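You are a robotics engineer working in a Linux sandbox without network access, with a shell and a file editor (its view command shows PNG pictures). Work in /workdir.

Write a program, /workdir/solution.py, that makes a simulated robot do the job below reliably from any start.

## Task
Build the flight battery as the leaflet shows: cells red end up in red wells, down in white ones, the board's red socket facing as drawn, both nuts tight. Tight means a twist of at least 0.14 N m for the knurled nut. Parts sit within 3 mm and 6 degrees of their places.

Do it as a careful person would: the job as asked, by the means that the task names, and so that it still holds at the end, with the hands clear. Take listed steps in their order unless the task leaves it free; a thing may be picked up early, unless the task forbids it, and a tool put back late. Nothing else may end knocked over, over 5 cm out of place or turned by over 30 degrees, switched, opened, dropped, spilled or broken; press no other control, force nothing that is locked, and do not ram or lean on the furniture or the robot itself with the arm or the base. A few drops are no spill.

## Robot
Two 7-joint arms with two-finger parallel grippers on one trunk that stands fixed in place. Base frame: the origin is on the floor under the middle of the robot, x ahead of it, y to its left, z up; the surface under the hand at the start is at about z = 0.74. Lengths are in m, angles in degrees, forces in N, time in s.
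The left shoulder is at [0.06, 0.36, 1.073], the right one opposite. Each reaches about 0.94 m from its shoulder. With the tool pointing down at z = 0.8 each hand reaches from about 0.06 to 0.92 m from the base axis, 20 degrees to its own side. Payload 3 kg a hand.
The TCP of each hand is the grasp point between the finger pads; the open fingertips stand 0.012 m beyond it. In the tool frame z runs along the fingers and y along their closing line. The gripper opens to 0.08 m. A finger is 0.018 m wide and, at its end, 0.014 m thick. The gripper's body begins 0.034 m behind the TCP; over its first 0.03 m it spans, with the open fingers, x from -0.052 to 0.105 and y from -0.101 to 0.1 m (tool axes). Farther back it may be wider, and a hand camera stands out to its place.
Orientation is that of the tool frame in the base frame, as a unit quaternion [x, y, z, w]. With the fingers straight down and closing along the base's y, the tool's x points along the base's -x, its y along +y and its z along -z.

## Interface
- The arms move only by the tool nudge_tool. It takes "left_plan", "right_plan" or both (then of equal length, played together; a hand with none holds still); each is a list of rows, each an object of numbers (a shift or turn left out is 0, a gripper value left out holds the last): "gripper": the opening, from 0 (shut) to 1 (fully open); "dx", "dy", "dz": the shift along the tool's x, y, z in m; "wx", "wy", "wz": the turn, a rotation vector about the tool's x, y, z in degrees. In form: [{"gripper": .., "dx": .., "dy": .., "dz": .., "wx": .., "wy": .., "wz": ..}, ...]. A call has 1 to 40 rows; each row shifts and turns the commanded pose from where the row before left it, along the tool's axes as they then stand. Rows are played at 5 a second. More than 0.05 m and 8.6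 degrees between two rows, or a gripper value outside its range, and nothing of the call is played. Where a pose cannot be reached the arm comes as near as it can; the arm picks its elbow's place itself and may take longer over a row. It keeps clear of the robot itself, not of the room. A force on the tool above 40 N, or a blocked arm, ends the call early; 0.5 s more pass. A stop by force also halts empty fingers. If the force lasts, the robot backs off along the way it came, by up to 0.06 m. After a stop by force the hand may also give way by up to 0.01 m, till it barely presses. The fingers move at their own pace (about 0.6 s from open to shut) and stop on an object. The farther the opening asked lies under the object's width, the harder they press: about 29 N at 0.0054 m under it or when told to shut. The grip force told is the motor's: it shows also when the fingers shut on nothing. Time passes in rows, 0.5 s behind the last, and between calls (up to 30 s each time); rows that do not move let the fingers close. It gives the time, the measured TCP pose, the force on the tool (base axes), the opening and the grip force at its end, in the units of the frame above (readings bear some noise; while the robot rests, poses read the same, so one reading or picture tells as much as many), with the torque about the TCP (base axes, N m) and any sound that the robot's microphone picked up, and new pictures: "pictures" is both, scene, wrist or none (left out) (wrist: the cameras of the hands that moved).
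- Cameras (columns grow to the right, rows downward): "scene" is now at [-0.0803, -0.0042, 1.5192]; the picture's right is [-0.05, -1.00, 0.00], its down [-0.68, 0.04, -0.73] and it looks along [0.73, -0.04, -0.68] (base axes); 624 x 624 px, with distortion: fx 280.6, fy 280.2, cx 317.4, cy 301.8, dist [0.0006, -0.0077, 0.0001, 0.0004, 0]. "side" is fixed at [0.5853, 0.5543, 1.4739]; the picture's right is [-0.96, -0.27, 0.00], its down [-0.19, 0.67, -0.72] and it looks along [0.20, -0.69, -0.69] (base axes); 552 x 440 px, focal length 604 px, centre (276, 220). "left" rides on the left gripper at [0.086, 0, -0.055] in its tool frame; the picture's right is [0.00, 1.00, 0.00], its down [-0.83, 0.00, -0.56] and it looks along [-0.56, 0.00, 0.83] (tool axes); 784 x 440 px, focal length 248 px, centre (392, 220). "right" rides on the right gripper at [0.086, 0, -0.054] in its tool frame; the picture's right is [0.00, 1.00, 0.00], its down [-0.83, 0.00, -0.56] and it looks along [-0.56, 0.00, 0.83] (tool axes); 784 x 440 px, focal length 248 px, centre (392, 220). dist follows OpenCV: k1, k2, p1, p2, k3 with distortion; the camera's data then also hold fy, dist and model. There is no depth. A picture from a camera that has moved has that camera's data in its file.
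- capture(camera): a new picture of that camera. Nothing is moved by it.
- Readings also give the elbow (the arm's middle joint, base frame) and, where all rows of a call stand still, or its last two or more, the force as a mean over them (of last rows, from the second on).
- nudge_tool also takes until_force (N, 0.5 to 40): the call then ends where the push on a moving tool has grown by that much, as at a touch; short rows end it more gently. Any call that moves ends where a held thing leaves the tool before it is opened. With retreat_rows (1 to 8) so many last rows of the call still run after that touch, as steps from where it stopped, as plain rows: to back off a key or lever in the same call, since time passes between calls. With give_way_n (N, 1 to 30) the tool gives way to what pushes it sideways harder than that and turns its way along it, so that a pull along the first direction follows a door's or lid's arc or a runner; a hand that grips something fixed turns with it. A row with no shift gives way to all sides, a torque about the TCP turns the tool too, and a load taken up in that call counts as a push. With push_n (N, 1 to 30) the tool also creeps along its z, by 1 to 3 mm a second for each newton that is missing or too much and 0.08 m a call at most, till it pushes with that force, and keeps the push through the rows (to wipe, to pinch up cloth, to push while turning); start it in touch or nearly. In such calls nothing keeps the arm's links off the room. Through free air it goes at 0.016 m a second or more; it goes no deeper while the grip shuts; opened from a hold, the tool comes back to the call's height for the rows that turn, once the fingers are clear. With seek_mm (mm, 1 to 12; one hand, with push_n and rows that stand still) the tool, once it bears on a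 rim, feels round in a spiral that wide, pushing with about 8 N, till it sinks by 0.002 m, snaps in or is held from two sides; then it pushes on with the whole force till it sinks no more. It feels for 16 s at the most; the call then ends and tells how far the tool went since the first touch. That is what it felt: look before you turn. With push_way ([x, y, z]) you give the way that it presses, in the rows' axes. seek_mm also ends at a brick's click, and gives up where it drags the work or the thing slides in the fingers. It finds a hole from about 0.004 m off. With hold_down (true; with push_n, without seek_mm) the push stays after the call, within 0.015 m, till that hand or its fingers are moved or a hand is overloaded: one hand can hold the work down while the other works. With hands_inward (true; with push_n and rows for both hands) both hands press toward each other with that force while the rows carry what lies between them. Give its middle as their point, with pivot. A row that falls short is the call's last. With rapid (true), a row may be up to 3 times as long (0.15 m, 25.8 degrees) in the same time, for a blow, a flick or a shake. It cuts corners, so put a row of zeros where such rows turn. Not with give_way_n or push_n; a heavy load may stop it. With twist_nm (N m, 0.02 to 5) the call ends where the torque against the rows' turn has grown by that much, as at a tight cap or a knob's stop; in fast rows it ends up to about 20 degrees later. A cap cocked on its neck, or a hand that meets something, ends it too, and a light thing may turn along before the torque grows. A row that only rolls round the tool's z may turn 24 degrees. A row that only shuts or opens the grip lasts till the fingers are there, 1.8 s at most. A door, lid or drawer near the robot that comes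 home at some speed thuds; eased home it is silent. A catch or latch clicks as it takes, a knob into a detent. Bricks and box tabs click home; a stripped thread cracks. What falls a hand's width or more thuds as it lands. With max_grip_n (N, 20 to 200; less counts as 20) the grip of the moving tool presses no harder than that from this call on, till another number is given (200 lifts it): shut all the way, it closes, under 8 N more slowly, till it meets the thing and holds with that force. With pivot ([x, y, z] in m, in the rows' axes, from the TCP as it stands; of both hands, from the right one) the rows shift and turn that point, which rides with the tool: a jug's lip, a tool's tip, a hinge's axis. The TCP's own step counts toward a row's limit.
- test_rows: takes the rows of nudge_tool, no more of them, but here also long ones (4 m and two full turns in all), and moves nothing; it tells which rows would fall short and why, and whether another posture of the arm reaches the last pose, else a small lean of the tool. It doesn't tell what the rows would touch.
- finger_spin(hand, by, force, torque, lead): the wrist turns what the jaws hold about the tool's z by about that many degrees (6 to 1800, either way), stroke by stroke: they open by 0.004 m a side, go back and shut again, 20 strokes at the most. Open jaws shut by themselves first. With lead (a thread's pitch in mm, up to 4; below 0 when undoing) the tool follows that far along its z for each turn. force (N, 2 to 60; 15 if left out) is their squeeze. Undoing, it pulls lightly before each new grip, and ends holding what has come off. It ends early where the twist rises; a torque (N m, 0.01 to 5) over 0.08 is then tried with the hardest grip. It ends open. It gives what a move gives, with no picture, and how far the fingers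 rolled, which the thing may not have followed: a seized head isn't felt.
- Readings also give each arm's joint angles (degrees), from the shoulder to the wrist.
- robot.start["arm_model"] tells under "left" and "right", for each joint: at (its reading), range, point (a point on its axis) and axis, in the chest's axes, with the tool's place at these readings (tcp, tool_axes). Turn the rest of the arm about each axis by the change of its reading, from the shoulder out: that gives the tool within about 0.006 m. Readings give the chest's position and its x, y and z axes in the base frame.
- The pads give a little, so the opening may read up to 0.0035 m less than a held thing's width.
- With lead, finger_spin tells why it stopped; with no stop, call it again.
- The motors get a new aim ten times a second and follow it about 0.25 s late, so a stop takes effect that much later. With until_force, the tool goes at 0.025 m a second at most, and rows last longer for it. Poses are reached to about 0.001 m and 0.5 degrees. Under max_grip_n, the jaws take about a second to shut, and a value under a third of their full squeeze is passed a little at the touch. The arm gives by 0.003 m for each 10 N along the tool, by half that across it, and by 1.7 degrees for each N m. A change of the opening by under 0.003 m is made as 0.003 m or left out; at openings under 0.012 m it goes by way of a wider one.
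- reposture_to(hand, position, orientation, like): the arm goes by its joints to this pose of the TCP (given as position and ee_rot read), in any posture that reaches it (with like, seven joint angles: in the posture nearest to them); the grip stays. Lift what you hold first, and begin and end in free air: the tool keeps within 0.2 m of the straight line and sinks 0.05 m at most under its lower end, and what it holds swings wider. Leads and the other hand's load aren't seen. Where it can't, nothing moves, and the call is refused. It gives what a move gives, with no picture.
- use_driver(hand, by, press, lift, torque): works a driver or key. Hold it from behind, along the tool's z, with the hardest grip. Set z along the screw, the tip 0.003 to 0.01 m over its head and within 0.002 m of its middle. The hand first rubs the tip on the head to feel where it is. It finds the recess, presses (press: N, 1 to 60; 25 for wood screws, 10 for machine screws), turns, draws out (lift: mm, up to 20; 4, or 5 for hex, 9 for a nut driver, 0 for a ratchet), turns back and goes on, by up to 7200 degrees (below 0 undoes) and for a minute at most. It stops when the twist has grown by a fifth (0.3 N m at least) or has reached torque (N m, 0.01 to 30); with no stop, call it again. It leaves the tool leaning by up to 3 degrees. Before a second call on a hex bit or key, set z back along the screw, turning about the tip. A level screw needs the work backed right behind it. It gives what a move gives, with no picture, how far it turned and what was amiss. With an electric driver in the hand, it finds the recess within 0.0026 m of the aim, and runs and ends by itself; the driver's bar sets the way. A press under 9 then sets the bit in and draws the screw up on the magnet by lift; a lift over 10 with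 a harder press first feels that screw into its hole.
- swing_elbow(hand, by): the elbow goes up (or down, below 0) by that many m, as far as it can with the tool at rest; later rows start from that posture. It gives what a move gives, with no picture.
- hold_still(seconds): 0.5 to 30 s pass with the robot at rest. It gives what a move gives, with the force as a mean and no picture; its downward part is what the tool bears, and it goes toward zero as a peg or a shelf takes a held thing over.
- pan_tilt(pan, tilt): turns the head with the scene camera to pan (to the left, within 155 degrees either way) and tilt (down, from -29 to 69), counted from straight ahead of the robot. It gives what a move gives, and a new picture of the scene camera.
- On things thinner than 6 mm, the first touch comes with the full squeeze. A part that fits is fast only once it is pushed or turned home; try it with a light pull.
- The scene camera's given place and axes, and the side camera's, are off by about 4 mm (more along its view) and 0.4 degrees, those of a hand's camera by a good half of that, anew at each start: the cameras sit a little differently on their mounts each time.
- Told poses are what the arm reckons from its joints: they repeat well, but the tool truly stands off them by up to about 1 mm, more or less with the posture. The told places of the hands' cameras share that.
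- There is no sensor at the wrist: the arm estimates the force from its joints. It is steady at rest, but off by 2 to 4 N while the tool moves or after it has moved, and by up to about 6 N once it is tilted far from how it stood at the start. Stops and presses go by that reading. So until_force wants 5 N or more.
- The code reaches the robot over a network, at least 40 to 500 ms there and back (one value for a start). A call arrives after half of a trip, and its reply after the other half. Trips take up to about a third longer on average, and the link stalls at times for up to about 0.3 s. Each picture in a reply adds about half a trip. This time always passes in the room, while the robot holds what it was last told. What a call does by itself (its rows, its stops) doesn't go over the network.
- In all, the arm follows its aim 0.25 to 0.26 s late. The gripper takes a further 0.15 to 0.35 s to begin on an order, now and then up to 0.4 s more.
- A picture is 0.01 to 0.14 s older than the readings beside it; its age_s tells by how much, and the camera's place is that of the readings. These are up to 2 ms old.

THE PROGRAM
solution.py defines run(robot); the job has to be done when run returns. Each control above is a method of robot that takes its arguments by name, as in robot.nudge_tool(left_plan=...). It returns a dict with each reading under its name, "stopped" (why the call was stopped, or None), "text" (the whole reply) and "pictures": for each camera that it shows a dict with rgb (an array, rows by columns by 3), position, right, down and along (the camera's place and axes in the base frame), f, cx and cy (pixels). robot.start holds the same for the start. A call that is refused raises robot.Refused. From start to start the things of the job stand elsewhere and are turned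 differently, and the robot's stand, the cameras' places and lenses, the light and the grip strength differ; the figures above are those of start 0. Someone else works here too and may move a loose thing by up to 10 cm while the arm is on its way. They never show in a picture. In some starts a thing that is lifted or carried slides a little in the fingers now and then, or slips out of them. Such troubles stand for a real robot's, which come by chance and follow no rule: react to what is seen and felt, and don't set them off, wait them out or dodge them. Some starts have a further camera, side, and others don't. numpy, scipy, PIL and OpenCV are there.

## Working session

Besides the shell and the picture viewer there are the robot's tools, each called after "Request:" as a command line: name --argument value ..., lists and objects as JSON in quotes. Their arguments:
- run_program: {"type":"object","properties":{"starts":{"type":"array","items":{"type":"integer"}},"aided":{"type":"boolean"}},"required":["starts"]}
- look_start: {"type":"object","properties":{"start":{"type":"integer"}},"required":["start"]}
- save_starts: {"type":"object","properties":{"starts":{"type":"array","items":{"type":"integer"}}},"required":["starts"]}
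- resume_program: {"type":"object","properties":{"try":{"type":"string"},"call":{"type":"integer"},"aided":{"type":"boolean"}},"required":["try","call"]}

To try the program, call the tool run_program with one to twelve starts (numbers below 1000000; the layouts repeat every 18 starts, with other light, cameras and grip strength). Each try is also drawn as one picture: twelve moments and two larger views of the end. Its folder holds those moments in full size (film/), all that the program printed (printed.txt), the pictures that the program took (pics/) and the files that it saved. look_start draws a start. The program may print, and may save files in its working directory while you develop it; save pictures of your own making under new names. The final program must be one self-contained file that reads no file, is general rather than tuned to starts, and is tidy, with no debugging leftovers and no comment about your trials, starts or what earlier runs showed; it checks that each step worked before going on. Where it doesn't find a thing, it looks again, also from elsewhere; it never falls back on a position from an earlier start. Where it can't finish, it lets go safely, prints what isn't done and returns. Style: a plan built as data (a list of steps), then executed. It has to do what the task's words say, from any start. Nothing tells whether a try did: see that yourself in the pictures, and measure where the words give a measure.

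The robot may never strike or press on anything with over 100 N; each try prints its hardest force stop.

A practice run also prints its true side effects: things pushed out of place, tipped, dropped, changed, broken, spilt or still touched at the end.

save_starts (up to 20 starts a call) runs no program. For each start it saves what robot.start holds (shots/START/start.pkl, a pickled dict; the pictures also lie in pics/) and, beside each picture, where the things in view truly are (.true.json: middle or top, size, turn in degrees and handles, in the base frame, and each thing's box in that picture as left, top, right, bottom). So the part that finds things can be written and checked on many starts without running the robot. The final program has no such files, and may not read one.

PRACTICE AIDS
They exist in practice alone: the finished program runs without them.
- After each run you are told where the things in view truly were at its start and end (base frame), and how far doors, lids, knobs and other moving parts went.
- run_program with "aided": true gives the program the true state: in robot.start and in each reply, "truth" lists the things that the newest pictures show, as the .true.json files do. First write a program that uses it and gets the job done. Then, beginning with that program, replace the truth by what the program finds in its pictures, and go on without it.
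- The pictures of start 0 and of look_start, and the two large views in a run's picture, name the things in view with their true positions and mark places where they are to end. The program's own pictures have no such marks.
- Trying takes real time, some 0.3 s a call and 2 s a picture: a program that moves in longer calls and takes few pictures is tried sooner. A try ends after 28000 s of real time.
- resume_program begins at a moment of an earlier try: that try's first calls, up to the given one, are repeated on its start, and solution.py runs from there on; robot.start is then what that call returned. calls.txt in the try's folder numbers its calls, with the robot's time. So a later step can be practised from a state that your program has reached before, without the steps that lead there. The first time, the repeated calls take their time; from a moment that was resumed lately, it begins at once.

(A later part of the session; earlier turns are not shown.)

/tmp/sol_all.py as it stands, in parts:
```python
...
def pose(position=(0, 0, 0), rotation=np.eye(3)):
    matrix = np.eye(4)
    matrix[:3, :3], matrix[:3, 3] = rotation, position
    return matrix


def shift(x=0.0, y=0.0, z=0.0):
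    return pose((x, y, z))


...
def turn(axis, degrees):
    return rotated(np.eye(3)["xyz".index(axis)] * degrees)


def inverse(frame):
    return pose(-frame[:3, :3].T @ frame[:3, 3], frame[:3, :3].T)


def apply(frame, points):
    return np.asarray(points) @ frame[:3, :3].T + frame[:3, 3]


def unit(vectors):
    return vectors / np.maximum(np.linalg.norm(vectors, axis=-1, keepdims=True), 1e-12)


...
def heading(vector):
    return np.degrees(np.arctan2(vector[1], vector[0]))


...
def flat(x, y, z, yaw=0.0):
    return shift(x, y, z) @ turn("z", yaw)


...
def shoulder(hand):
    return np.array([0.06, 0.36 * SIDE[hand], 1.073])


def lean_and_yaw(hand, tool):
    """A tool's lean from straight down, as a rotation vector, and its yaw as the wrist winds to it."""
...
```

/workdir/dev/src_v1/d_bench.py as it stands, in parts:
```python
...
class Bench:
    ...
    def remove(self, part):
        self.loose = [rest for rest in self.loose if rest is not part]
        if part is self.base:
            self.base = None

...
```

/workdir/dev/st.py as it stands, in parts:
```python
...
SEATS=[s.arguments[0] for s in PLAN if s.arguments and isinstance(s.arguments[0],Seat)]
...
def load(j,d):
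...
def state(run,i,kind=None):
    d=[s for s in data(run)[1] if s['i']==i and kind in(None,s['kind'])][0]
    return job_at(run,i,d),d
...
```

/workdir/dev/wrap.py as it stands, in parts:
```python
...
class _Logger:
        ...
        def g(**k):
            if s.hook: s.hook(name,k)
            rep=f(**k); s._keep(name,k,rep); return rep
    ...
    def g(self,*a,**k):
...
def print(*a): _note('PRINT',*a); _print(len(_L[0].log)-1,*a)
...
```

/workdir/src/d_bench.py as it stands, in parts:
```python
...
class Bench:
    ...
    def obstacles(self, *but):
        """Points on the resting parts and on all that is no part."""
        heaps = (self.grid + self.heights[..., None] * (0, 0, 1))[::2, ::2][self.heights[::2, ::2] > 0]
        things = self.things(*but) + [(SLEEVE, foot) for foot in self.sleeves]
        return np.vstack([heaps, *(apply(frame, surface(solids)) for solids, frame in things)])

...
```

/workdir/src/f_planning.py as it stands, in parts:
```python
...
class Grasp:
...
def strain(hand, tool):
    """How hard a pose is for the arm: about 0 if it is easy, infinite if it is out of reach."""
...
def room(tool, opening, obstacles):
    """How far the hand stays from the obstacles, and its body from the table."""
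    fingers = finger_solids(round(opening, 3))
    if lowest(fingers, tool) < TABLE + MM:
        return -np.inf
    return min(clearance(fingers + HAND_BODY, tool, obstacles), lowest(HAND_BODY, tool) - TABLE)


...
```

Request:
run_program --starts '[3,9,15,4,14,10,54,55,59,60,61,62]' --aided true

```text
start 3: the program ran to its end; ended at 798 s after 356 calls; force stops 0; side effects: none; picture: runs/025_start3/film.png
truly, at the start (base frame, m): pack base middle [0.787, -0.146, 0.78], turned 11.0 degrees; flight cell middle [0.559, 0.038, 0.772], turned 50.0 degrees; flight cell middle [0.744, 0.13, 0.776], turned -53.0 degrees; flight cell middle [0.795, 0.162, 0.776], turned -3.0 degrees; flight cell middle [0.785, 0.121, 0.776], turned 47.0 degrees; flight cell middle [0.835, 0.152, 0.776], turned 97.0 degrees; flight cell middle [0.826, 0.111, 0.776], turned 147.0 degrees; cell spacer middle [0.813, -0.314, 0.746], turned 125.0 degrees; contact board middle [0.734, 0.022, 0.748], turned -169.0 degrees; knurled nut middle [0.617, -0.195, 0.746], turned -105.0 degrees; knurled nut middle [0.66, -0.261, 0.746], turned 164.0 degrees; cell holder middle [0.79, 0.141, 0.748], turned -103.0 degrees
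truly, at the end (base frame, m): pack base middle [0.707, -0.12, 0.78], turned 106.0 degrees; flight cell middle [0.73, -0.138, 0.777], turned 69.0 degrees; flight cell middle [0.723, -0.115, 0.777], turned -66.0 degrees; flight cell middle [0.717, -0.092, 0.777], turned -17.0 degrees; flight cell middle [0.69, -0.125, 0.777], turned 18.0 degrees; flight cell middle [0.697, -0.148, 0.777], turned 97.0 degrees; flight cell middle [0.683, -0.102, 0.777], turned -52.0 degrees; cell spacer middle [0.707, -0.12, 0.805], turned 106.0 degrees; contact board middle [0.707, -0.12, 0.82], turned 106.0 degrees; knurled nut middle [0.72, -0.166, 0.82], turned 169.0 degrees; knurled nut middle [0.693, -0.074, 0.82], turned -149.0 degrees; receiver middle [0.72, -0.525, 0.767], turned -90.0 degrees; card holder middle [0.72, -0.525, 0.747], turned -90.0 degrees; timer cover middle [0.725, -0.7, 0.78], turned -90.0 degrees
32 cell red end up in the well at (24, -17.5): the left hand can't put the cell in as it holds it
174 screw nut 1 on: the nut has not gone down its stud
356 The flight battery is built.

start 9: the program ran to its end; ended at 894 s after 334 calls; force stops 0; side effects: none; picture: runs/025_start9/film.png
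truly, at the start (base frame, m): 
truly, at the end (base frame, m): pack base middle [0.63, -0.001, 0.78], turned -88.0 degrees; flight cell middle [0.612, 0.023, 0.777], turned -40.0 degrees; flight cell middle [0.647, 0.024, 0.777], turned -24.0 degrees; flight cell middle [0.614, -0.025, 0.777], turned -32.0 degrees; flight cell middle [0.648, 0.0, 0.777], turned 4.0 degrees; flight cell middle [0.613, -0.001, 0.777], turned 98.0 degrees; flight cell middle [0.648, -0.024, 0.777], turned -145.0 degrees; cell spacer middle [0.631, -0.001, 0.805], turned 92.0 degrees; contact board middle [0.631, -0.001, 0.82], turned -88.0 degrees; knurled nut middle [0.629, 0.047, 0.82], turned -37.0 degrees; knurled nut middle [0.632, -0.049, 0.82], turned 130.0 degrees; receiver middle [0.72, -0.475, 0.767], turned -90.0 degrees; card holder middle [0.72, -0.475, 0.747], turned -90.0 degrees; timer cover middle [0.725, -0.65, 0.78], turned -90.0 degrees
67 cell red end down in the well at (-24, 17.5): the cell slipped out of the left hand
334 The flight battery is built.

start 15: the program ran to its end; ended at 694 s after 273 calls; force stops 1, the hardest at 46 N; side effects: pack base is still touched; pack nut2 is still touched; picture: runs/025_start15/film.png
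truly, at the start (base frame, m): 
truly, at the end (base frame, m): pack base middle [0.614, 0.064, 0.817], turned 64.0 degrees; flight cell middle [0.618, 0.061, 0.788], turned -138.0 degrees; flight cell middle [0.625, 0.074, 0.807], turned -106.0 degrees; flight cell middle [0.632, 0.087, 0.826], turned 48.0 degrees; flight cell middle [0.6, 0.059, 0.825], turned 35.0 degrees; flight cell middle [0.593, 0.046, 0.807], turned 53.0 degrees; flight cell middle [0.606, 0.072, 0.845], turned -132.0 degrees; cell spacer middle [0.631, 0.045, 0.824], turned 60.0 degrees; contact board middle [0.64, 0.035, 0.828], turned 60.0 degrees; knurled nut middle [0.654, 0.06, 0.867], turned 24.0 degrees; knurled nut middle [0.626, 0.01, 0.79], turned 41.0 degrees; cell holder middle [0.797, 0.167, 0.748], turned -85.0 degrees; receiver middle [0.72, -0.425, 0.767], turned -90.0 degrees; timer cover middle [0.725, -0.6, 0.78], turned -90.0 degrees; card holder middle [0.72, -0.425, 0.747], turned -90.0 degrees; flight battery leaflet middle [1.009, -0.031, 0.873], turned -92.0 degrees
151 screw nut 1 on: the nut has not gone down its stud
192 screw nut 2 on: the base has moved
209 screw nut 2 on: the base has moved
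226 screw nut 2 on: the base has moved
243 screw nut 2 on: the base is not where it was
245 screw nut 2 on: the left arm fell short
255 screw nut 2 on: no nut can be taken
271 screw nut 2 on: the left arm fell short
272 screw nut 2 on: the left arm fell short
273 Not done: screw nut 2 on; tighten nut 1; tighten nut 2; hands clear

start 4: the program ran to its end; ended at 774 s after 350 calls; force stops 0; side effects: none; picture: runs/025_start4/film.png
truly, at the start (base frame, m): pack base middle [0.644, 0.171, 0.78], turned 28.0 degrees; flight cell middle [0.667, 0.013, 0.776], turned -107.0 degrees; flight cell middle [0.655, -0.027, 0.776], turned -57.0 degrees; flight cell middle [0.707, 0.001, 0.776], turned -7.0 degrees; flight cell middle [0.695, -0.039, 0.776], turned 43.0 degrees; flight cell middle [0.747, -0.011, 0.776], turned 93.0 degrees; flight cell middle [0.735, -0.051, 0.776], turned 143.0 degrees; cell spacer middle [0.725, -0.194, 0.746], turned -104.0 degrees; contact board middle [0.681, -0.38, 0.748], turned 21.0 degrees; knurled nut middle [0.627, -0.193, 0.746], turned -16.0 degrees; knurled nut middle [0.619, -0.288, 0.746], turned -63.0 degrees
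truly, at the end (base frame, m): pack base middle [0.612, 0.127, 0.78], turned 96.0 degrees; flight cell middle [0.632, 0.105, 0.777], turned -130.0 degrees; flight cell middle [0.629, 0.129, 0.777], turned -65.0 degrees; flight cell middle [0.626, 0.152, 0.777], turned 61.0 degrees; flight cell middle [0.595, 0.125, 0.777], turned 18.0 degrees; flight cell middle [0.597, 0.101, 0.777], turned 115.0 degrees; flight cell middle [0.592, 0.149, 0.777], turned -157.0 degrees; cell spacer middle [0.612, 0.127, 0.805], turned -83.0 degrees; contact board middle [0.612, 0.126, 0.82], turned 97.0 degrees; knurled nut middle [0.617, 0.079, 0.82], turned -134.0 degrees; knurled nut middle [0.606, 0.174, 0.82], turned -7.0 degrees; receiver middle [0.72, -0.525, 0.767], turned -90.0 degrees; card holder middle [0.72, -0.525, 0.747], turned -90.0 degrees; timer cover middle [0.725, -0.7, 0.78], turned -90.0 degrees
12 set up the base: the base slipped out of the left hand
173 screw nut 2 on: the nut slipped out of the right hand
350 The flight battery is built.

start 14: the program ran to its end; ended at 818 s after 347 calls; force stops 0; side effects: none; picture: runs/025_start14/film.png
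truly, at the start (base frame, m): 
truly, at the end (base frame, m): pack base middle [0.62, -0.037, 0.78], turned -69.0 degrees; flight cell middle [0.595, -0.02, 0.777], turned -120.0 degrees; flight cell middle [0.627, -0.008, 0.777], turned -83.0 degrees; flight cell middle [0.636, -0.03, 0.777], turned -110.0 degrees; flight cell middle [0.644, -0.053, 0.777], turned 72.0 degrees; flight cell middle [0.603, -0.043, 0.777], turned 65.0 degrees; flight cell middle [0.612, -0.065, 0.777], turned 145.0 degrees; cell spacer middle [0.62, -0.036, 0.805], turned -69.0 degrees; contact board middle [0.62, -0.036, 0.82], turned -69.0 degrees; knurled nut middle [0.603, 0.008, 0.82], turned 165.0 degrees; knurled nut middle [0.637, -0.082, 0.82], turned -145.0 degrees; receiver middle [0.72, -0.525, 0.767], turned -90.0 degrees; card holder middle [0.72, -0.525, 0.747], turned -90.0 degrees; timer cover middle [0.725, -0.7, 0.78], turned -90.0 degrees
12 set up the base: the base slipped out of the right hand
162 screw nut 2 on: the nut slipped out of the right hand
347 The flight battery is built.

start 10: the program ran to its end; ended at 503 s after 209 calls; force stops 0; side effects: pack nut1 is still touched; picture: runs/025_start10/film.png
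truly, at the start (base frame, m): pack base middle [0.783, 0.119, 0.78], turned -75.0 degrees; flight cell middle [0.587, 0.289, 0.772], turned -53.0 degrees; flight cell middle [0.723, 0.272, 0.776], turned -71.0 degrees; flight cell middle [0.78, 0.286, 0.776], turned -21.0 degrees; flight cell middle [0.759, 0.25, 0.776], turned 29.0 degrees; flight cell middle [0.816, 0.265, 0.776], turned 79.0 degrees; flight cell middle [0.795, 0.229, 0.776], turned 129.0 degrees; cell spacer middle [0.763, -0.038, 0.746], turned -22.0 degrees; contact board middle [0.647, -0.198, 0.748], turned 172.0 degrees; knurled nut middle [0.632, -0.031, 0.746], turned -101.0 degrees; knurled nut middle [0.651, 0.166, 0.746], turned -7.0 degrees; receiver middle [0.72, -0.325, 0.767], turned -90.0 degrees; card holder middle [0.72, -0.325, 0.747], turned -90.0 degrees
truly, at the end (base frame, m): pack base middle [0.667, 0.024, 0.78], turned -127.0 degrees; flight cell middle [0.668, 0.053, 0.777], turned -27.0 degrees; flight cell middle [0.653, 0.034, 0.777], turned -153.0 degrees; flight cell middle [0.681, 0.013, 0.778], turned -104.0 degrees; flight cell middle [0.639, 0.015, 0.777], turned -116.0 degrees; flight cell middle [0.696, 0.032, 0.778], turned -80.0 degrees; flight cell middle [0.667, -0.006, 0.778], turned -137.0 degrees; cell spacer middle [0.668, 0.024, 0.806], turned -127.0 degrees; contact board middle [0.668, 0.024, 0.82], turned -127.0 degrees; knurled nut middle [0.638, -0.015, 0.824], turned -74.0 degrees; knurled nut middle [0.696, 0.062, 0.82], turned -65.0 degrees; timer cover middle [0.725, -0.5, 0.78], turned -90.0 degrees; cell holder middle [0.769, 0.268, 0.748], turned -121.0 degrees; receiver middle [0.72, -0.325, 0.767], turned -90.0 degrees; card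 holder middle [0.72, -0.325, 0.747], turned -90.0 degrees; flight battery leaflet middle [0.98, 0.196, 0.873], turned -98.0 degrees
108 board: the board slipped out of the right hand
125 board: the fingers missed the board
209 screw nut 2 on: the nut doesn't go home
209 screw nut 2 on: no room to set the nut down
209 screw nut 2 on: no room to set the nut down
209 screw nut 2 on: no room to set the nut down
209 screw nut 2 on: no room to set the nut down
209 screw nut 2 on: no room to set the nut down
209 screw nut 2 on: no room to set the nut down
209 screw nut 2 on: no room to set the nut down
209 Not done: screw nut 2 on; tighten nut 1; tighten nut 2; hands clear

start 54: the program ran to its end; ended at 739 s after 317 calls; force stops 0; side effects: none; picture: runs/025_start54/film.png
truly, at the start (base frame, m): 
truly, at the end (base frame, m): pack base middle [0.595, 0.117, 0.78], turned 82.0 degrees; flight cell middle [0.616, 0.139, 0.777], turned -122.0 degrees; flight cell middle [0.612, 0.115, 0.777], turned -39.0 degrees; flight cell middle [0.609, 0.091, 0.777], turned -50.0 degrees; flight cell middle [0.578, 0.12, 0.777], turned 104.0 degrees; flight cell middle [0.574, 0.096, 0.777], turned 92.0 degrees; flight cell middle [0.581, 0.144, 0.777], turned -161.0 degrees; cell spacer middle [0.595, 0.117, 0.806], turned 81.0 degrees; contact board middle [0.595, 0.117, 0.82], turned 81.0 degrees; knurled nut middle [0.588, 0.07, 0.819], turned 94.0 degrees; knurled nut middle [0.602, 0.165, 0.82], turned 24.0 degrees; receiver middle [0.72, -0.425, 0.767], turned -90.0 degrees; timer cover middle [0.725, -0.6, 0.78], turned -90.0 degrees; card holder middle [0.72, -0.425, 0.747], turned -90.0 degrees
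317 The flight battery is built.

start 55: the program ran to its end; ended at 1043 s after 530 calls; force stops 0; side effects: none; picture: runs/025_start55/film.png
truly, at the start (base frame, m): pack base middle [0.584, -0.148, 0.78], turned -87.0 degrees; flight cell middle [0.592, 0.131, 0.772], turned -107.0 degrees; flight cell middle [0.727, 0.078, 0.776], turned -35.0 degrees; flight cell middle [0.765, 0.123, 0.776], turned 15.0 degrees; flight cell middle [0.769, 0.081, 0.776], turned 65.0 degrees; flight cell middle [0.807, 0.127, 0.776], turned 115.0 degrees; flight cell middle [0.81, 0.085, 0.776], turned 165.0 degrees; cell spacer middle [0.817, -0.363, 0.746], turned -118.0 degrees; contact board middle [0.754, -0.176, 0.748], turned -100.0 degrees; knurled nut middle [0.673, -0.404, 0.746], turned -98.0 degrees; knurled nut middle [0.651, -0.14, 0.746], turned -93.0 degrees; cell holder middle [0.767, 0.102, 0.748], turned -85.0 degrees; receiver middle [0.72, -0.525, 0.767], turned -90.0 degrees
truly, at the end (base frame, m): pack base middle [0.628, 0.003, 0.78], turned -88.0 degrees; flight cell middle [0.61, 0.027, 0.777], turned -120.0 degrees; flight cell middle [0.611, 0.003, 0.777], turned -48.0 degrees; flight cell middle [0.646, 0.004, 0.777], turned -43.0 degrees; flight cell middle [0.612, -0.021, 0.777], turned 21.0 degrees; flight cell middle [0.645, 0.028, 0.777], turned 88.0 degrees; flight cell middle [0.647, -0.02, 0.777], turned -93.0 degrees; cell spacer middle [0.629, 0.003, 0.805], turned -88.0 degrees; contact board middle [0.629, 0.003, 0.82], turned -88.0 degrees; knurled nut middle [0.63, -0.045, 0.82], turned -31.0 degrees; knurled nut middle [0.626, 0.051, 0.82], turned 149.0 degrees; receiver middle [0.72, -0.525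, 0.767], turned -90.0 degrees; card holder middle [0.72, -0.525, 0.747], turned -90.0 degrees; timer cover middle [0.725, -0.7, 0.78], turned -90.0 degrees
373 tighten nut 1: the nut doesn't come tight
530 The flight battery is built.

start 59: the program ran to its end; ended at 886 s after 341 calls; force stops 0; side effects: none; picture: runs/025_start59/film.png
truly, at the start (base frame, m): pack base middle [0.814, 0.15, 0.78], turned 12.0 degrees; flight cell middle [0.758, 0.33, 0.776], turned -78.0 degrees; flight cell middle [0.767, 0.289, 0.776], turned -28.0 degrees; flight cell middle [0.799, 0.339, 0.776], turned 22.0 degrees; flight cell middle [0.808, 0.298, 0.776], turned 72.0 degrees; flight cell middle [0.84, 0.347, 0.776], turned 122.0 degrees; flight cell middle [0.849, 0.306, 0.776], turned 172.0 degrees; cell spacer middle [0.606, 0.167, 0.746], turned 178.0 degrees; contact board middle [0.716, -0.091, 0.748], turned -92.0 degrees; knurled nut middle [0.616, -0.022, 0.746], turned -167.0 degrees; knurled nut middle [0.709, -0.003, 0.746], turned 145.0 degrees; receiver middle [0.72, -0.325, 0.767], turned -90.0 degrees; card holder middle [0.72, -0.325, 0.747], turned -90.0 degrees
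truly, at the end (base frame, m): pack base middle [0.756, 0.111, 0.78], turned -23.0 degrees; flight cell middle [0.771, 0.086, 0.777], turned 123.0 degrees; flight cell middle [0.749, 0.095, 0.777], turned 171.0 degrees; flight cell middle [0.726, 0.104, 0.778], turned -144.0 degrees; flight cell middle [0.762, 0.127, 0.777], turned -103.0 degrees; flight cell middle [0.74, 0.136, 0.777], turned -34.0 degrees; flight cell middle [0.785, 0.118, 0.777], turned 167.0 degrees; cell spacer middle [0.755, 0.111, 0.806], turned -23.0 degrees; contact board middle [0.755, 0.111, 0.82], turned -23.0 degrees; knurled nut middle [0.8, 0.092, 0.821], turned 179.0 degrees; knurled nut middle [0.711, 0.13, 0.819], turned 82.0 degrees; timer cover middle [0.725, -0.5, 0.78], turned -90.0 degrees; receiver middle [0.72, -0.325, 0.767], turned -90.0 degrees; card holder middle [0.72, -0.325, 0.747], turned -90.0 degrees; cell holder middle [0.804, 0.318, 0.748], turned -78.0 degrees; lap timer leaflet middle [1.014, -0.5, 0.873], turned -90.0 degrees
85 cell red end down in the well at (24, 17.5): the right hand can't put the cell in as it holds it
161 screw nut 1 on: the nut has not gone down its stud
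183 screw nut 1 on: the nut has not gone down its stud
230 screw nut 2 on: the fingers missed the nut
247 screw nut 2 on: the base is not where it was
264 screw nut 2 on: the base is not where it was
281 screw nut 2 on: the base has moved
298 screw nut 2 on: the base has moved
311 screw nut 2 on: the right arm fell short
325 screw nut 2 on: the right arm fell short
338 screw nut 2 on: the right arm fell short
341 Not done: screw nut 2 on; tighten nut 1; tighten nut 2; hands clear

start 60: the program ran to its end; ended at 840 s after 351 calls; force stops 0; side effects: none; picture: runs/025_start60/film.png
truly, at the start (base frame, m): 
truly, at the end (base frame, m): pack base middle [0.723, -0.029, 0.78], turned 90.0 degrees; flight cell middle [0.741, -0.052, 0.777], turned -102.0 degrees; flight cell middle [0.706, -0.053, 0.777], turned -90.0 degrees; flight cell middle [0.706, -0.029, 0.777], turned 49.0 degrees; flight cell middle [0.706, -0.005, 0.777], turned -26.0 degrees; flight cell middle [0.741, -0.028, 0.777], turned 75.0 degrees; flight cell middle [0.741, -0.005, 0.777], turned -53.0 degrees; cell spacer middle [0.723, -0.029, 0.805], turned -90.0 degrees; contact board middle [0.723, -0.029, 0.82], turned 90.0 degrees; knurled nut middle [0.723, -0.077, 0.82], turned 165.0 degrees; knurled nut middle [0.723, 0.019, 0.82], turned -176.0 degrees; receiver middle [0.72, -0.425, 0.767], turned -90.0 degrees; timer cover middle [0.725, -0.6, 0.78], turned -90.0 degrees; card holder middle [0.72, -0.425, 0.747], turned -90.0 degrees; cell holder middle [0.679, 0.202, 0.748], turned -96.0 degrees
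22 cell red end up in the well at (-24, -17.5): the cell slipped out of the left hand
173 screw nut 2 on: the fingers missed the nut
351 The flight battery is built.

start 61: the program ran to its end; ended at 820 s after 380 calls; force stops 0; side effects: none; picture: runs/025_start61/film.png
truly, at the start (base frame, m): 
truly, at the end (base frame, m): pack base middle [0.717, -0.001, 0.78], turned -101.0 degrees; flight cell middle [0.704, 0.025, 0.777], turned -58.0 degrees; flight cell middle [0.738, 0.019, 0.777], turned -68.0 degrees; flight cell middle [0.695, -0.022, 0.777], turned 42.0 degrees; flight cell middle [0.733, -0.005, 0.777], turned 1.0 degrees; flight cell middle [0.699, 0.002, 0.777], turned 82.0 degrees; flight cell middle [0.729, -0.028, 0.777], turned -154.0 degrees; cell spacer middle [0.717, -0.001, 0.805], turned 80.0 degrees; contact board middle [0.717, -0.002, 0.82], turned -100.0 degrees; knurled nut middle [0.725, 0.046, 0.82], turned -44.0 degrees; knurled nut middle [0.708, -0.049, 0.82], turned 106.0 degrees; receiver middle [0.72, -0.475, 0.767], turned -90.0 degrees; card holder middle [0.72, -0.475, 0.747], turned -90.0 degrees; timer cover middle [0.725, -0.65, 0.78], turned -90.0 degrees; cell holder middle [0.655, 0.157, 0.748], turned -78.0 degrees
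380 The flight battery is built.

start 62: the program ran to its end; ended at 869 s after 382 calls; force stops 0; side effects: none; picture: runs/025_start62/film.png
truly, at the start (base frame, m): 
truly, at the end (base frame, m): pack base middle [0.634, 0.002, 0.78], turned 96.0 degrees; flight cell middle [0.649, 0.027, 0.777], turned -106.0 degrees; flight cell middle [0.651, 0.004, 0.777], turned -55.0 degrees; flight cell middle [0.653, -0.02, 0.777], turned -35.0 degrees; flight cell middle [0.616, 0.0, 0.777], turned 13.0 degrees; flight cell middle [0.619, -0.024, 0.777], turned 79.0 degrees; flight cell middle [0.614, 0.024, 0.777], turned -134.0 degrees; cell spacer middle [0.633, 0.002, 0.805], turned 96.0 degrees; contact board middle [0.633, 0.002, 0.82], turned 96.0 degrees; knurled nut middle [0.629, 0.049, 0.82], turned -32.0 degrees; knurled nut middle [0.638, -0.046, 0.82], turned 152.0 degrees; receiver middle [0.72, -0.425, 0.767], turned -90.0 degrees; timer cover middle [0.725, -0.6, 0.78], turned -90.0 degrees; card holder middle [0.72, -0.425, 0.747], turned -90.0 degrees; cell holder middle [0.72, 0.26, 0.748], turned -82.0 degrees
109 board: the fingers missed the board
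160 screw nut 1 on: the nut has not gone down its stud
217 screw nut 2 on: the nut has not gone down its stud
382 The flight battery is built.
```

```bash
cd /workdir; n(){ awk -v a=$2 -v b=$3 '$1>=a && $1<=b' runs/$1/notes.txt | grep -v "guarded . free" | cut -c1-190; }; echo 15; n 025_start15 110 195; cd dev; python3 t35.py 025 | cut -c1-200
```

```text
15
 111   measure r board q0.84 n167/1 [ 0.5  0.  21.6] moved [0.  0.1 0.1] [-0.1  0.1  0.1] z 825.9 ERR [ 0.4 -0.4] foot -0.1 yaw 90.0 tilt 1
 111   locate base q0.74 n253/1  [630.7  73.8 739.9] y90.5 t[ 0. -0.] moved [-0.2 -0.2 -0.2] ERR [-0.3 -0.2] foot -0.1 yaw 90.0 tilt 0
 114   locate base q0.73 n365/1  [631.   74.3 739.9] y90.3 t[-0.  0.] moved [0.2 0.5 0.1] ERR [-0.   0.3] foot -0.1 yaw 90.0 tilt 0
 114   seated board True q0.97 n199/2 [-0.3  0.3 -0.3]
 114 STEP screw nut 1 on t 275.7 real 234
 116   locate nut q1.00 n32/1  [ 576.7 -169.9  740. ] y0.0 t[-0.  0.] moved [-0.1 -0.6 -0. ] ERR [-0.3 -0.9] foot -0.0 yaw -35.0 tilt 0
 119  pick right nut 6 yaw 60 pitch 0 w 18.5 N 40.4
 120   measure r nut q0.82 n23/1 [-0.2  0.  14.1] moved [-0.2 -0.1 -0.1] [ 0.  0. -0.] z 834.6 ERR [-0.4  0.2] foot -0.4 yaw -2.0 tilt 0
 120   locate base q0.76 n223/1  [630.8  73.9 740. ] y90.2 t[ 0. -0.] moved [-0.2 -0.4  0.1] ERR [-0.2 -0.1] foot 0.0 yaw 90.0 tilt 0
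 122   measure r nut q0.82 n23/1 [-0.2  0.  14.1] moved [ 0. -0. -0.] [0. 0. 0.] z 826.3 ERR [-0.3  0.1] foot -0.7 yaw -2.0 tilt 0
 122   locate base q0.76 n213/1  [630.6  73.6 739.9] y90.3 t[0. 0.] moved [-0.2 -0.3 -0.1] ERR [-0.4 -0.4] foot -0.1 yaw 90.0 tilt 0
 123    guarded r stop off [0.6 0.3 3.5] F [-0.5, -1.2, 1.8]
 125   locate base q0.77 n293/1  [631.   73.5 740.1] y90.5 t[0. 0.] moved [ 0.4 -0.1  0.2] ERR [-0.  -0.5] foot 0.1 yaw 91.0 tilt 0
 125   seated nut True q0.94 n29/4 [0.1 0.1 0.3]
 127   locate base q0.71 n327/1  [631.6  74.  739.9] y90.5 t[-0.  0.] moved [ 0.6  0.5 -0.2] ERR [0.6 0. ] foot -0.1 yaw 91.0 tilt 0
 132   locate base q0.65 n302/1  [631.2  73.2 739.9] y90.8 t[-0.  0.] moved [-0.4 -0.8  0. ] ERR [0.2 0.2] foot -0.1 yaw 91.0 tilt 0
 135   locate base q0.69 n314/1  [631.4  72.6 740.1] y91.5 t[-0.  0.] moved [ 0.3 -0.7  0.1] ERR [ 0.4 -0.4] foot 0.1 yaw 92.0 tilt 0
 138   locate base q0.68 n315/1  [631.8  71.7 740. ] y92.0 t[-0.  0.] moved [ 0.3 -0.9 -0. ] ERR [ 0.8 -0.3] foot 0.0 yaw 92.0 tilt 0
 141   locate base q0.66 n298/1  [632.1  71.  740. ] y91.9 t[-0.  0.] moved [ 0.4 -0.7 -0. ] ERR [0.1 0. ] foot 0.0 yaw 92.0 tilt 0
 144   locate base q0.96 n81/17  [632.5  70.8 740.1] y92.3 t[-0.  0.] moved [ 0.4 -0.2  0.1] ERR [ 0.5 -0.2] foot 0.1 yaw 92.0 tilt 0
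 147   locate base q0.96 n82/17  [632.2  70.7 740.2] y92.4 t[-0.  0.] moved [-0.3 -0.1  0.1] ERR [ 0.2 -0.3] foot 0.2 yaw 93.0 tilt 0
 150   locate base q0.69 n321/1  [631.6  70.  740.1] y93.1 t[0. 0.] moved [-0.6 -0.6 -0.1] ERR [0.6 0. ] foot 0.1 yaw 93.0 tilt 0
 151   locate base q0.73 n335/1  [631.6  69.9 739.9] y93.1 t[-0.  0.] moved [ 0.  -0.2 -0.2] ERR [ 0.6 -0.1] foot -0.1 yaw 93.0 tilt 0
 151   seated nut True q0.94 n30/4 [ 0.7  0.5 -2.2]
 151 PRINT screw nut 1 on: the nut has not gone down its stud
 159  survey missing [] ba0(630 70 740 0.77) nu6(630 -69 740 1.00)
 161   locate base q0.71 n336/1  [630.6  70.1 740.3] y93.1 t[0. 0.] moved [0.3 0.3 0.2] ERR [-0.4  0.1] foot 0.3 yaw 93.0 tilt 0
 161   seated nut True q0.97 n30/4 [-0.9  0.  -2.4]
 164   locate base q0.74 n341/1  [631.8  69.9 740. ] y93.1 t[-0.  0.] moved [ 1.3 -0.2 -0.3] ERR [ 0.8 -0.1] foot -0.0 yaw 93.0 tilt 0
 169   locate base q0.68 n308/1  [632.8  69.3 740. ] y92.6 t[0. 0.] moved [ 0.9 -0.5  0. ] ERR [-0.2 -0.7] foot -0.0 yaw 92.0 tilt 0
 172   locate base q0.98 n83/17  [631.9  68.  739.8] y94.3 t[0. 0.] moved [-0.9 -1.4 -0.1] ERR [-0.1 -0. ] foot -0.2 yaw 94.0 tilt 0
 173   locate base q0.95 n83/17  [632.1  68.1 739.9] y94.2 t[-0. -0.] moved [0.2 0.1 0.1] ERR [0.1 0.1] foot -0.1 yaw 94.0 tilt 0
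 173   seated nut True q0.90 n28/20 [ 0.9  0.8 -3.1]
 173 STEP screw nut 2 on t 435.4 real 364
 176   locate nut q1.00 n31/1  [630.  -67.9 740. ] y0.0 t[0. 0.] moved [ 0.4  1.3 -0. ] ERR [0.  0.1] foot -0.0 yaw -65.0 tilt 0
 179  pick left nut 6 yaw 300 pitch 0 w 18.8 N 40.1
 180   measure l nut q0.86 n24/1 [ 0.  -0.  14.9] moved [-0.2 -0.  -0.1] [-0.  0.  0.] z 833.8 ERR [-0.1  0.7] foot -0.2 yaw -92.0 tilt 0
 180   locate base q0.97 n75/17  [631.5  69.5 739.7] y94.5 t[-0.  0.] moved [-0.5  1.4 -0.3] ERR [-0.5  1.5] foot -0.3 yaw 94.0 tilt 0
 182   measure l nut q0.86 n24/1 [ 0.  -0.  14.9] moved [ 0.  0. -0.] [-0.  0.  0.] z 825.5 ERR [-0.2 -0.1] foot 0.5 yaw -91.0 tilt 0
 182   locate base q1.00 n77/17  [631.8  68.7 739.8] y94.7 t[-0. -0.] moved [ 0.3 -0.8  0.1] ERR [-0.2  0.7] foot -0.2 yaw 94.0 tilt 0
 183    guarded l stop off [-0.1  0.5  3.7] F [-1.3, -1.0, -0.5]
 185   locate base q1.00 n77/17  [631.6  69.  739.9] y94.4 t[0. 0.] moved [-0.2  0.3  0.1] ERR [-0.4 -0. ] foot -0.1 yaw 94.0 tilt 0
 185   seated nut True q1.00 n32/20 [ 0.  -0.   0.1]
 187   locate base q1.00 n60/17  [631.5  69.  740. ] y94.3 t[-0.  0.] moved [-0.1 -0.   0.1] ERR [-0.5 -0. ] foot -0.0 yaw 94.0 tilt 0
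 192   locate base q0.96 n92/17  [617.8 180.9 740. ] y62.2 t[-0. -0.] moved [-13.7 112.    0. ] ERR [-0.2 -0.1] foot -0.0 yaw -118.0 tilt 0
 192 PRINT screw nut 2 on: the base has moved
start10 l long 1881/1890 total 1881 
start14 l long 1893/1890 total 2300 65. 64. 62. 64. 66. 46. 29. 4. 2. 2. 1. 1. 1.
start14 r long 1883/1890 total 2156 64. 64. 48. 36. 33. 15. 3. 2. 1. 1. 1. 4. 1. 0.
start15 l long  710/1080 total  710 
start15 r long 2435/2430 total 2435 
start3 l long 1881/1890 total 2163 64. 42. 51. 56. 18. 16. 10. 6. 1. 3. 6. 9. 0.
start3 r long 1891/1890 total 2296 63. 59. 65. 64. 64. 52. 21. 4. 4. 3. 3. 2. 1.
start4 l long 1885/1890 total 2148 65. 63. 43. 35. 28. 12. 5. 3. 2. 3. 2. 1. 1.
start4 r long 1888/1890 total 2309 65. 64. 65. 64. 59. 63. 11. 28. 1. 0. 1. 0. 0.
start54 l long 1895/1890 total 2044 64. 37. 20. 16. 7. 1. 1. 0. 0. 1. 1. 0. 1.
start54 r long 1883/1890 total 2415 64. 60. 64. 64. 64. 62. 61. 57. 22. 5. 3. 3. 3.
start55 l long 1884/1890 total 2327 59. 64. 65. 64. 64. 60. 19. 8. 3. 2. 1. 2. 1. 2. 1. 2. 2. 1. 1. 1. 1. 2. 1. 1. 1. 1. 1. 1. 1. 0. 2. 1. 1. 1. 0. 0. 0. 1. 0. 1. 1. 1. 1. 1.
start55 r long 1887/1890 total 2141 63. 43. 55. 51. 21. 12. 1. 0. 0. 1. 5. 0. 1. 1.
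start59 l long  968/1350 total  968 
start59 r long 2432/2430 total 2432 
start60 l long 1888/1890 total 2168 63. 64. 45. 35. 34. 33. 6. 0. -1. 1. 0. 0. 0.
start60 r long 1887/1890 total 2315 64. 63. 65. 63. 64. 49. 32. 12. 6. 4. 2. 2. 2.
start61 l long 1891/1890 total 2281 65. 63. 64. 63. 63. 43. 21. 2. 2. 1. 2. 1. 0.
start61 r long 1899/1890 total 2156 63. 53. 60. 43. 12. 6. 3. 1. 1. 1. 1. -1. 1. 3. 4. 2. 3. 0. 0. 0. 1.
start62 l long 1888/1890 total 2159 50. 64. 43. 50. 53. 12. 0. 0. 0. 0. -1. 0. 0.
start62 r long 2158/2160 total 2317 63. 61. 19. 10. 2. 2. 1. 0. 0. 1. 0. 0. 0. 0.
start9 l long 1890/1890 total 2311 65. 64. 64. 65. 65. 51. 30. 4. 5. 2. 2. 2. 2.
start9 r long 1897/1890 total 2165 63. 64. 46. 56. 37. -1. 0. 1. 1. 0. -1. 1. 1.
```

```bash
cd /workdir; cat > dev/n.sh <<'EOF'
#!/bin/sh
awk -v a=$2 -v b=$3 '$1>=a && $1<=b' /workdir/runs/$1/notes.txt | grep -v "guarded . free" | cut -c1-${4:-180}
EOF
chmod +x dev/n.sh; echo 10; dev/n.sh 025_start10 104 145; dev/n.sh 025_start10 172 196;  echo 3; dev/n.sh 025_start3 26 44; echo 59;  dev/n.sh 025_start59 72 90
```

```text
10
 106  pick right board 5 yaw 270 pitch 0 w 23.3 N 26.4
 108 PRINT board: the board slipped out of the right hand
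 116  survey missing [] ba0(677 46 740 0.85) bo5(651 -169 740 0.92) nu6(633 -30 740 1.00) nu6(652 167 740 1.00)
 118   locate base q1.00 n80/17  [675.9  45.2 740. ] y-120.1 t[-0.  0.] moved [-1.3 -1.2 -0.1] ERR [0.9 0.2] foot -0.0 yaw -120.0 tilt 0
 118   seated board False q0.00 n0/18 [0. 0. 0.]
 121   locate board q0.97 n290/1  [ 651.3 -171.1  740. ] y-179.9 t[0. 0.] moved [ 0.4 -1.9  0. ] ERR [ 0.3 -1.1] foot 0.0 yaw -179.0 tilt 0
 125  pick right board 5 yaw 270 pitch 0 w 38.1 N 0.0
 125 PRINT board: the fingers missed the board
 134  survey missing [] ba0(676 45 740 0.85) bo5(670 -250 740 0.90) nu6(633 -29 740 1.00) nu6(652 167 740 1.00)
 136   locate base q1.00 n80/17  [675.9  45.2 740. ] y-120.2 t[0. 0.] moved [-0.6 -0.1  0.1] ERR [0.9 0.2] foot -0.0 yaw -120.0 tilt 0
 136   seated board False q0.00 n0/18 [0. 0. 0.]
 139   locate board q0.96 n298/1  [ 669.4 -252.   740.1] y152.5 t[ 0. -0.] moved [-0.2 -2.1  0.1] ERR [ 0.4 -1. ] foot 0.1 yaw 153.0 tilt 0
 142  pick right board 5 yaw 180 pitch 0 w 15.2 N 27.1
 143   measure r board q0.82 n140/1 [-0.4  0.2 21.1] moved [-0.2  0.1 -0.4] [-0.2  0.1 -0.1] z 833.3 ERR [ 0.6 -1.4] foot 0.3 yaw -120.0 tilt 0
 143   locate base q0.89 n167/1  [675.8  43.8 740. ] y-121.0 t[0. 0.] moved [-0.1 -1.5  0. ] ERR [ 0.8 -1.2] foot 0.0 yaw -120.0 tilt 0
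 145   measure r board q0.88 n149/1 [-0.4  0.1 21. ] moved [ 0.1 -0.  -0.1] [-0.1  0.   0. ] z 825.8 ERR [ 0.5 -1.7] foot -0.2 yaw -121.0 tilt 0
 145   locate base q0.88 n148/1  [675.8  43.7 740.1] y-120.9 t[0. 0.] moved [-0.  -0.1  0.1] ERR [ 0.8 -1.3] foot 0.1 yaw -120.0 tilt 0
 173   locate base q0.66 n187/1  [678.1  45.8 740. ] y-122.4 t[0. 0.] moved [ 0.5  0.3 -0.2] ERR [ 0.1 -0.2] foot -0.0 yaw -122.0 tilt 0
 176   locate base q0.68 n190/1  [678.8  46.1 740.1] y-122.9 t[0. 0.] moved [0.7 0.4 0.1] ERR [-0.2  0.1] foot 0.1 yaw -123.0 tilt 0
 179   locate base q0.65 n182/17  [679.6  46.2 740.1] y-123.0 t[ 0. -0.] moved [0.7 0.1 0. ] ERR [0.6 0.2] foot 0.1 yaw -123.0 tilt 0
 182   locate base q0.66 n186/1  [679.3  46.  740.1] y-123.0 t[0. 0.] moved [-0.2 -0.2 -0. ] ERR [0.3 0. ] foot 0.1 yaw -123.0 tilt 0
 185   locate base q0.65 n186/1  [679.8  46.3 740.2] y-123.3 t[0. 0.] moved [0.5 0.2 0.1] ERR [ 0.8 -0.7] foot 0.2 yaw -123.0 tilt 0
 186   locate base q0.89 n17/17  [679.7  46.4 740.1] y-123.2 t[ 0. -0.] moved [-0.1  0.2 -0.1] ERR [ 0.7 -0.6] foot 0.1 yaw -123.0 tilt 0
 186   seated nut True q1.00 n31/20 [-0.4 -0.2 -3. ]
 186 STEP screw nut 2 on t 448.4 real 367
 188   locate nut q1.00 n31/1  [631.6 -31.  740. ] y0.0 t[-0. -0.] moved [-1.  -1.9  0. ] ERR [-0.4  0. ] foot 0.0 yaw -101.0 tilt 0
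 191  pick left nut 6 yaw 210 pitch 16 w 18.5 N 27.0
 192   measure l nut q0.75 n21/6 [-4.3  0.  14.5] moved [ 1.2  0.1 -1.8] [-0.7  2.2 -0. ] z 835.8 ERR [0.3 0.1] foot 1.8 yaw -73.0 tilt 0
 192   locate base q0.88 n23/17  [679.5  46.  740. ] y-123.3 t[0. 0.] moved [-0.2 -0.4 -0.1] ERR [ 0.5 -1. ] foot -0.0 yaw -123.0 tilt 0
 194   measure l nut q0.79 n22/6 [-4.3 -0.  14.4] moved [-0.  -0.1 -0. ] [-0.  0.  0.] z 826.0 ERR [0.7 1. ] foot 2.0 yaw -73.0 tilt 2
 194   locate base q1.00 n19/17  [679.5  46.2 740.1] y-123.3 t[0. 0.] moved [-0.   0.1  0.1] ERR [ 0.5 -0.8] foot 0.1 yaw -123.0 tilt 0
 195    guarded l stop off [0.9 0.3 5. ] F [0.2, 0.3, 1.5]
 196   measure l nut q0.79 n22/6 [-4.2 -0.2 14.5] moved [ 0.2 -0.1  0.1] [-0.1  0.1 -0. ] z 825.7 ERR [0.4 1.2] foot 1.7 yaw -72.0 tilt 1
 196   locate base q1.00 n21/17  [677.3  43.8 740.1] y-122.7 t[0. 0.] moved [-2.2 -2.3 -0.1] ERR [ 0.3 -0.2] foot 0.1 yaw -123.0 tilt 0
3
  26   locate base q0.85 n295/1  [ 704.9 -119.6  740.2] y105.5 t[0. 0.] moved [0.  0.1 0. ] ERR [-0.1  0.4] foot 0.2 yaw 105.0 tilt 0
  26   seated cell True q0.75 n67/2 [0.1 0.2 0.4]
  26 STEP cell red end up in the well at (24, -17.5) t 65.9 real 77
  29   locate cell q0.77 n92/1  [794.3 161.5 776.6] y-0.0 t[0. 0.] moved [-1.6 -0.5 -0.1] ERR [-0.7 -0.5] foot 0.1 yaw -3.0 tilt 0
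  32  pick left cell 1 yaw 300 pitch 0 w 17.5 N 24.2
  32 PRINT cell red end up in the well at (24, -17.5): the left hand can't put the cell in as it holds it
  34    guarded l stop off [ 0.3 -0.4  6.1] F [0.2, 0.4, -0.7]
  42  survey missing [] ba0(705 -119 740 0.86) ce1(617 -30 772 0.89) ce1(827 112 777 0.75) ce1(785 121 777 0.75) ce2(837 153 777 0.71) ce2(745 130 777 0.70) sp4(814 -314 740 0.86) 
  44   locate base q0.77 n341/1  [ 705.1 -119.8  740.1] y105.6 t[0. 0.] moved [ 0.  -0.5  0.2] ERR [0.1 0.2] foot 0.1 yaw 105.0 tilt 0
  44   seated cell False q0.00 n0/2 [0. 0. 0.]
59
  73   locate cell q0.80 n94/1  [849.9 306.3 776.6] y0.0 t[0. 0.] moved [ 0.3 -1.2 -0. ] ERR [0.9 0.3] foot 0.1 yaw 172.0 tilt 0
  76  pick left cell 1 yaw 0 pitch -8 w 17.4 N 40.0
  77   measure l cell q1.00 n87/1 [ 4.3 -0.1 26. ] moved [-0.3 -0.3 -0.4] [-0.4 -0.2  0. ] z 949.9 ERR [ 0.3 -0.5] foot -20.6 yaw -180.0 tilt 90
  85 PRINT cell red end down in the well at (24, 17.5): the right hand can't put the cell in as it holds it
  87    guarded r stop off [-0.2  0.3  5.6] F [1.3, 1.0, 0.7]
```

View /workdir/runs/025_start10/film.png

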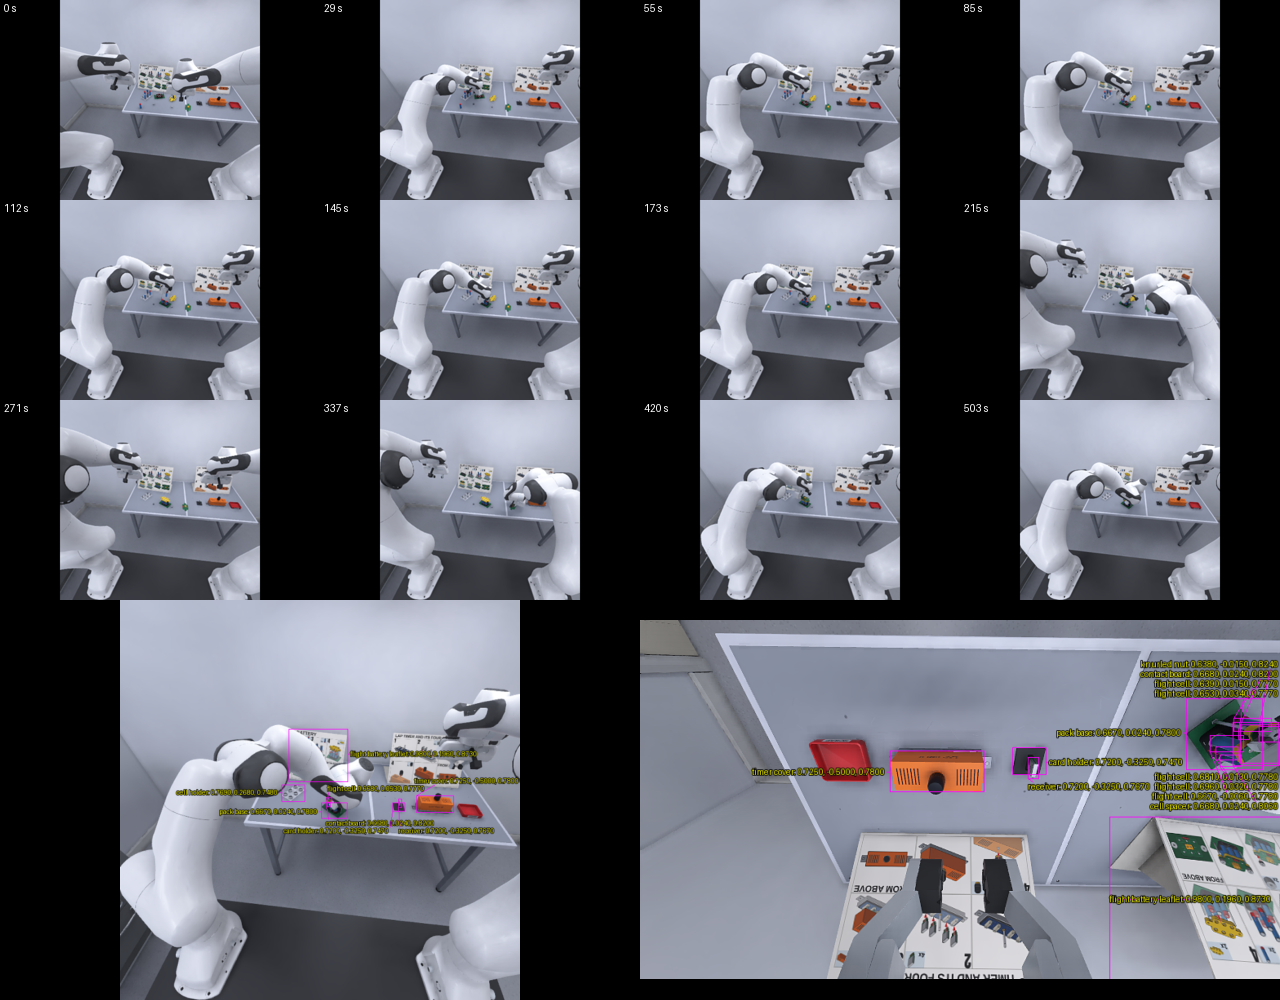

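```bash
cd /workdir/dev; python3 - <<'EOF'
from st import *
def why(j,hand,seat,in_hand,width):
    b=j.bench; place=b.pack.pose@seat.place; ob=b.obstacles()
    centre = flat(*place[:3, 3], heading(place[:3, 0]))
    closing = (inverse(centre) @ place @ inverse(in_hand))[:3, 1]
    for yaw in seat.turns:
        T=centre @ turn("z", 90-heading(closing) + yaw) @ inverse(centre) @ place@inverse(in_hand)
        back = shoulder(hand) - apply(T, (0, 0, -0.207))
        spare = 0.719 - np.linalg.norm(back - 0.088 * unit(back - (back @ T[:3, 2]) * T[:3, 2]))
        print(hand,T[:3,3],lean_and_yaw(hand,T),'spare',spare,'strain',strain(hand,T),'room',room(T,width+0.003,ob))
j,d=state('025_start3',29,'locate'); p=j.bench.parts[d['part']]; g=Grasp('left',p,p.rest.grips[0],300,0); j.bench.parts.remove(p); why(j,'left',SEATS[1],g.in_hand,0.0175)
j,d=state('025_start59',77,'measure'); why(j,'right',SEATS[5],shift(z=0.0255),0.0175);why(j,'left',SEATS[5],shift(z=0.0255),0.0175)
EOF
./n.sh 025_start60 168 186;  ./n.sh 025_start59 222 232; python3 - <<'EOF'
import pickle,glob,numpy as np
for d in sorted(glob.glob('/workdir/runs/025_*')):
    L=pickle.load(open(d+'/log.pkl','rb'))
    print(d[-7:],[h[0]+' '+''.join('*' if e['stopped'] else '.' for e in L if 'twist_nm' in e['args'] and h+'_plan' in e['args'])+' %.0fN'%np.median([e[h+'_grasp_force'] for e in L if 'twist_nm' in e['args'] and h+'_plan' in e['args']] or [0]) for h in ('left','right')])
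EOF
```

```text
left [ 0.72 -0.09  0.8 ] (array([-0., -0.,  0.]), np.float64(-254.48174796936564)) spare 0.008178051067584846 strain inf room 0.01302450481616164
left [ 0.72 -0.09  0.8 ] (array([0., 0., 0.]), np.float64(-74.4817479693657)) spare 0.008176708608667371 strain 2.3685457374320067 room 0.013024884857115733
right [0.7  0.16 0.8 ] (array([-0.,  0.,  0.]), np.float64(90.14079391854376)) spare -0.022336666550828332 strain inf room 0.001511933635924798
right [0.7  0.16 0.8 ] (array([ 0., -0.,  0.]), np.float64(-89.85920608145625)) spare -0.022333477909847854 strain inf room 0.0015120361005624616
left [0.7  0.16 0.8 ] (array([-0.,  0.,  0.]), np.float64(90.14079391854374)) spare 0.12846425742644996 strain inf room 0.001511933635924798
left [0.7  0.16 0.8 ] (array([ 0., -0.,  0.]), np.float64(-89.85920608145624)) spare 0.12846369441642136 strain 0.0027378181784252554 room 0.0015120361005624616
 169   locate nut q1.00 n32/1  [ 557.8 -103.6  740. ] y0.0 t[0. 0.] moved [-0.4  0.8 -0. ] ERR [-0.2  0.4] foot -0.0 yaw 164.0 tilt 0
 173  pick right nut 6 yaw 75 pitch 0 w 34.0 N 0.0
 173 PRINT screw nut 2 on: the fingers missed the nut
 181  survey missing [] ba0(722 -35 740 0.75) nu6(577 -152 740 1.00)
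 183   locate base q0.76 n338/1  [722.6 -34.2 740. ] y90.0 t[ 0. -0.] moved [0.3 1.1 0.1] ERR [-0.4 -0.2] foot 0.0 yaw 90.0 tilt 0
 183   seated nut False q0.00 n0/4 [0. 0. 0.]
 186   locate nut q1.00 n32/1  [ 576.5 -151.   740. ] y-0.0 t[0. 0.] moved [-0.5  0.6 -0. ] ERR [-0.5 -0. ] foot -0.0 yaw 157.0 tilt 0
 222   locate base q1.00 n56/17  [726.5 126.7 740. ] y92.0 t[ 0. -0.] moved [-0.6 -0.9  0.1] ERR [ 0.5 -0.3] foot 0.0 yaw 92.0 tilt 0
 227   locate base q0.98 n44/17  [736.5 122.  740. ] y76.5 t[0. 0.] moved [10.  -4.7 -0. ] ERR [-3.5 14. ] foot -0.0 yaw 77.0 tilt 11
 230 PRINT screw nut 2 on: the fingers missed the nut
start10 ['l  0N', 'r  0N']
start14 ['l *** 30N', 'r *.*** 30N']
start15 ['l  0N', 'r  0N']
_start3 ['l *** 24N', 'r *** 24N']
_start4 ['l *** 27N', 'r *** 27N']
start54 ['l *** 41N', 'r *** 41N']
start55 ['l .**.*.....**....**.*..*...*.*.*** 30N', 'r *.*** 30N']
start59 ['l  0N', 'r  0N']
start60 ['l *** 39N', 'r *** 39N']
start61 ['l *** 27N', 'r **.*.*.....*.*** 27N']
start62 ['l *** 37N', 'r **.*** 37N']
_start9 ['l *** 32N', 'r *** 32N']
```

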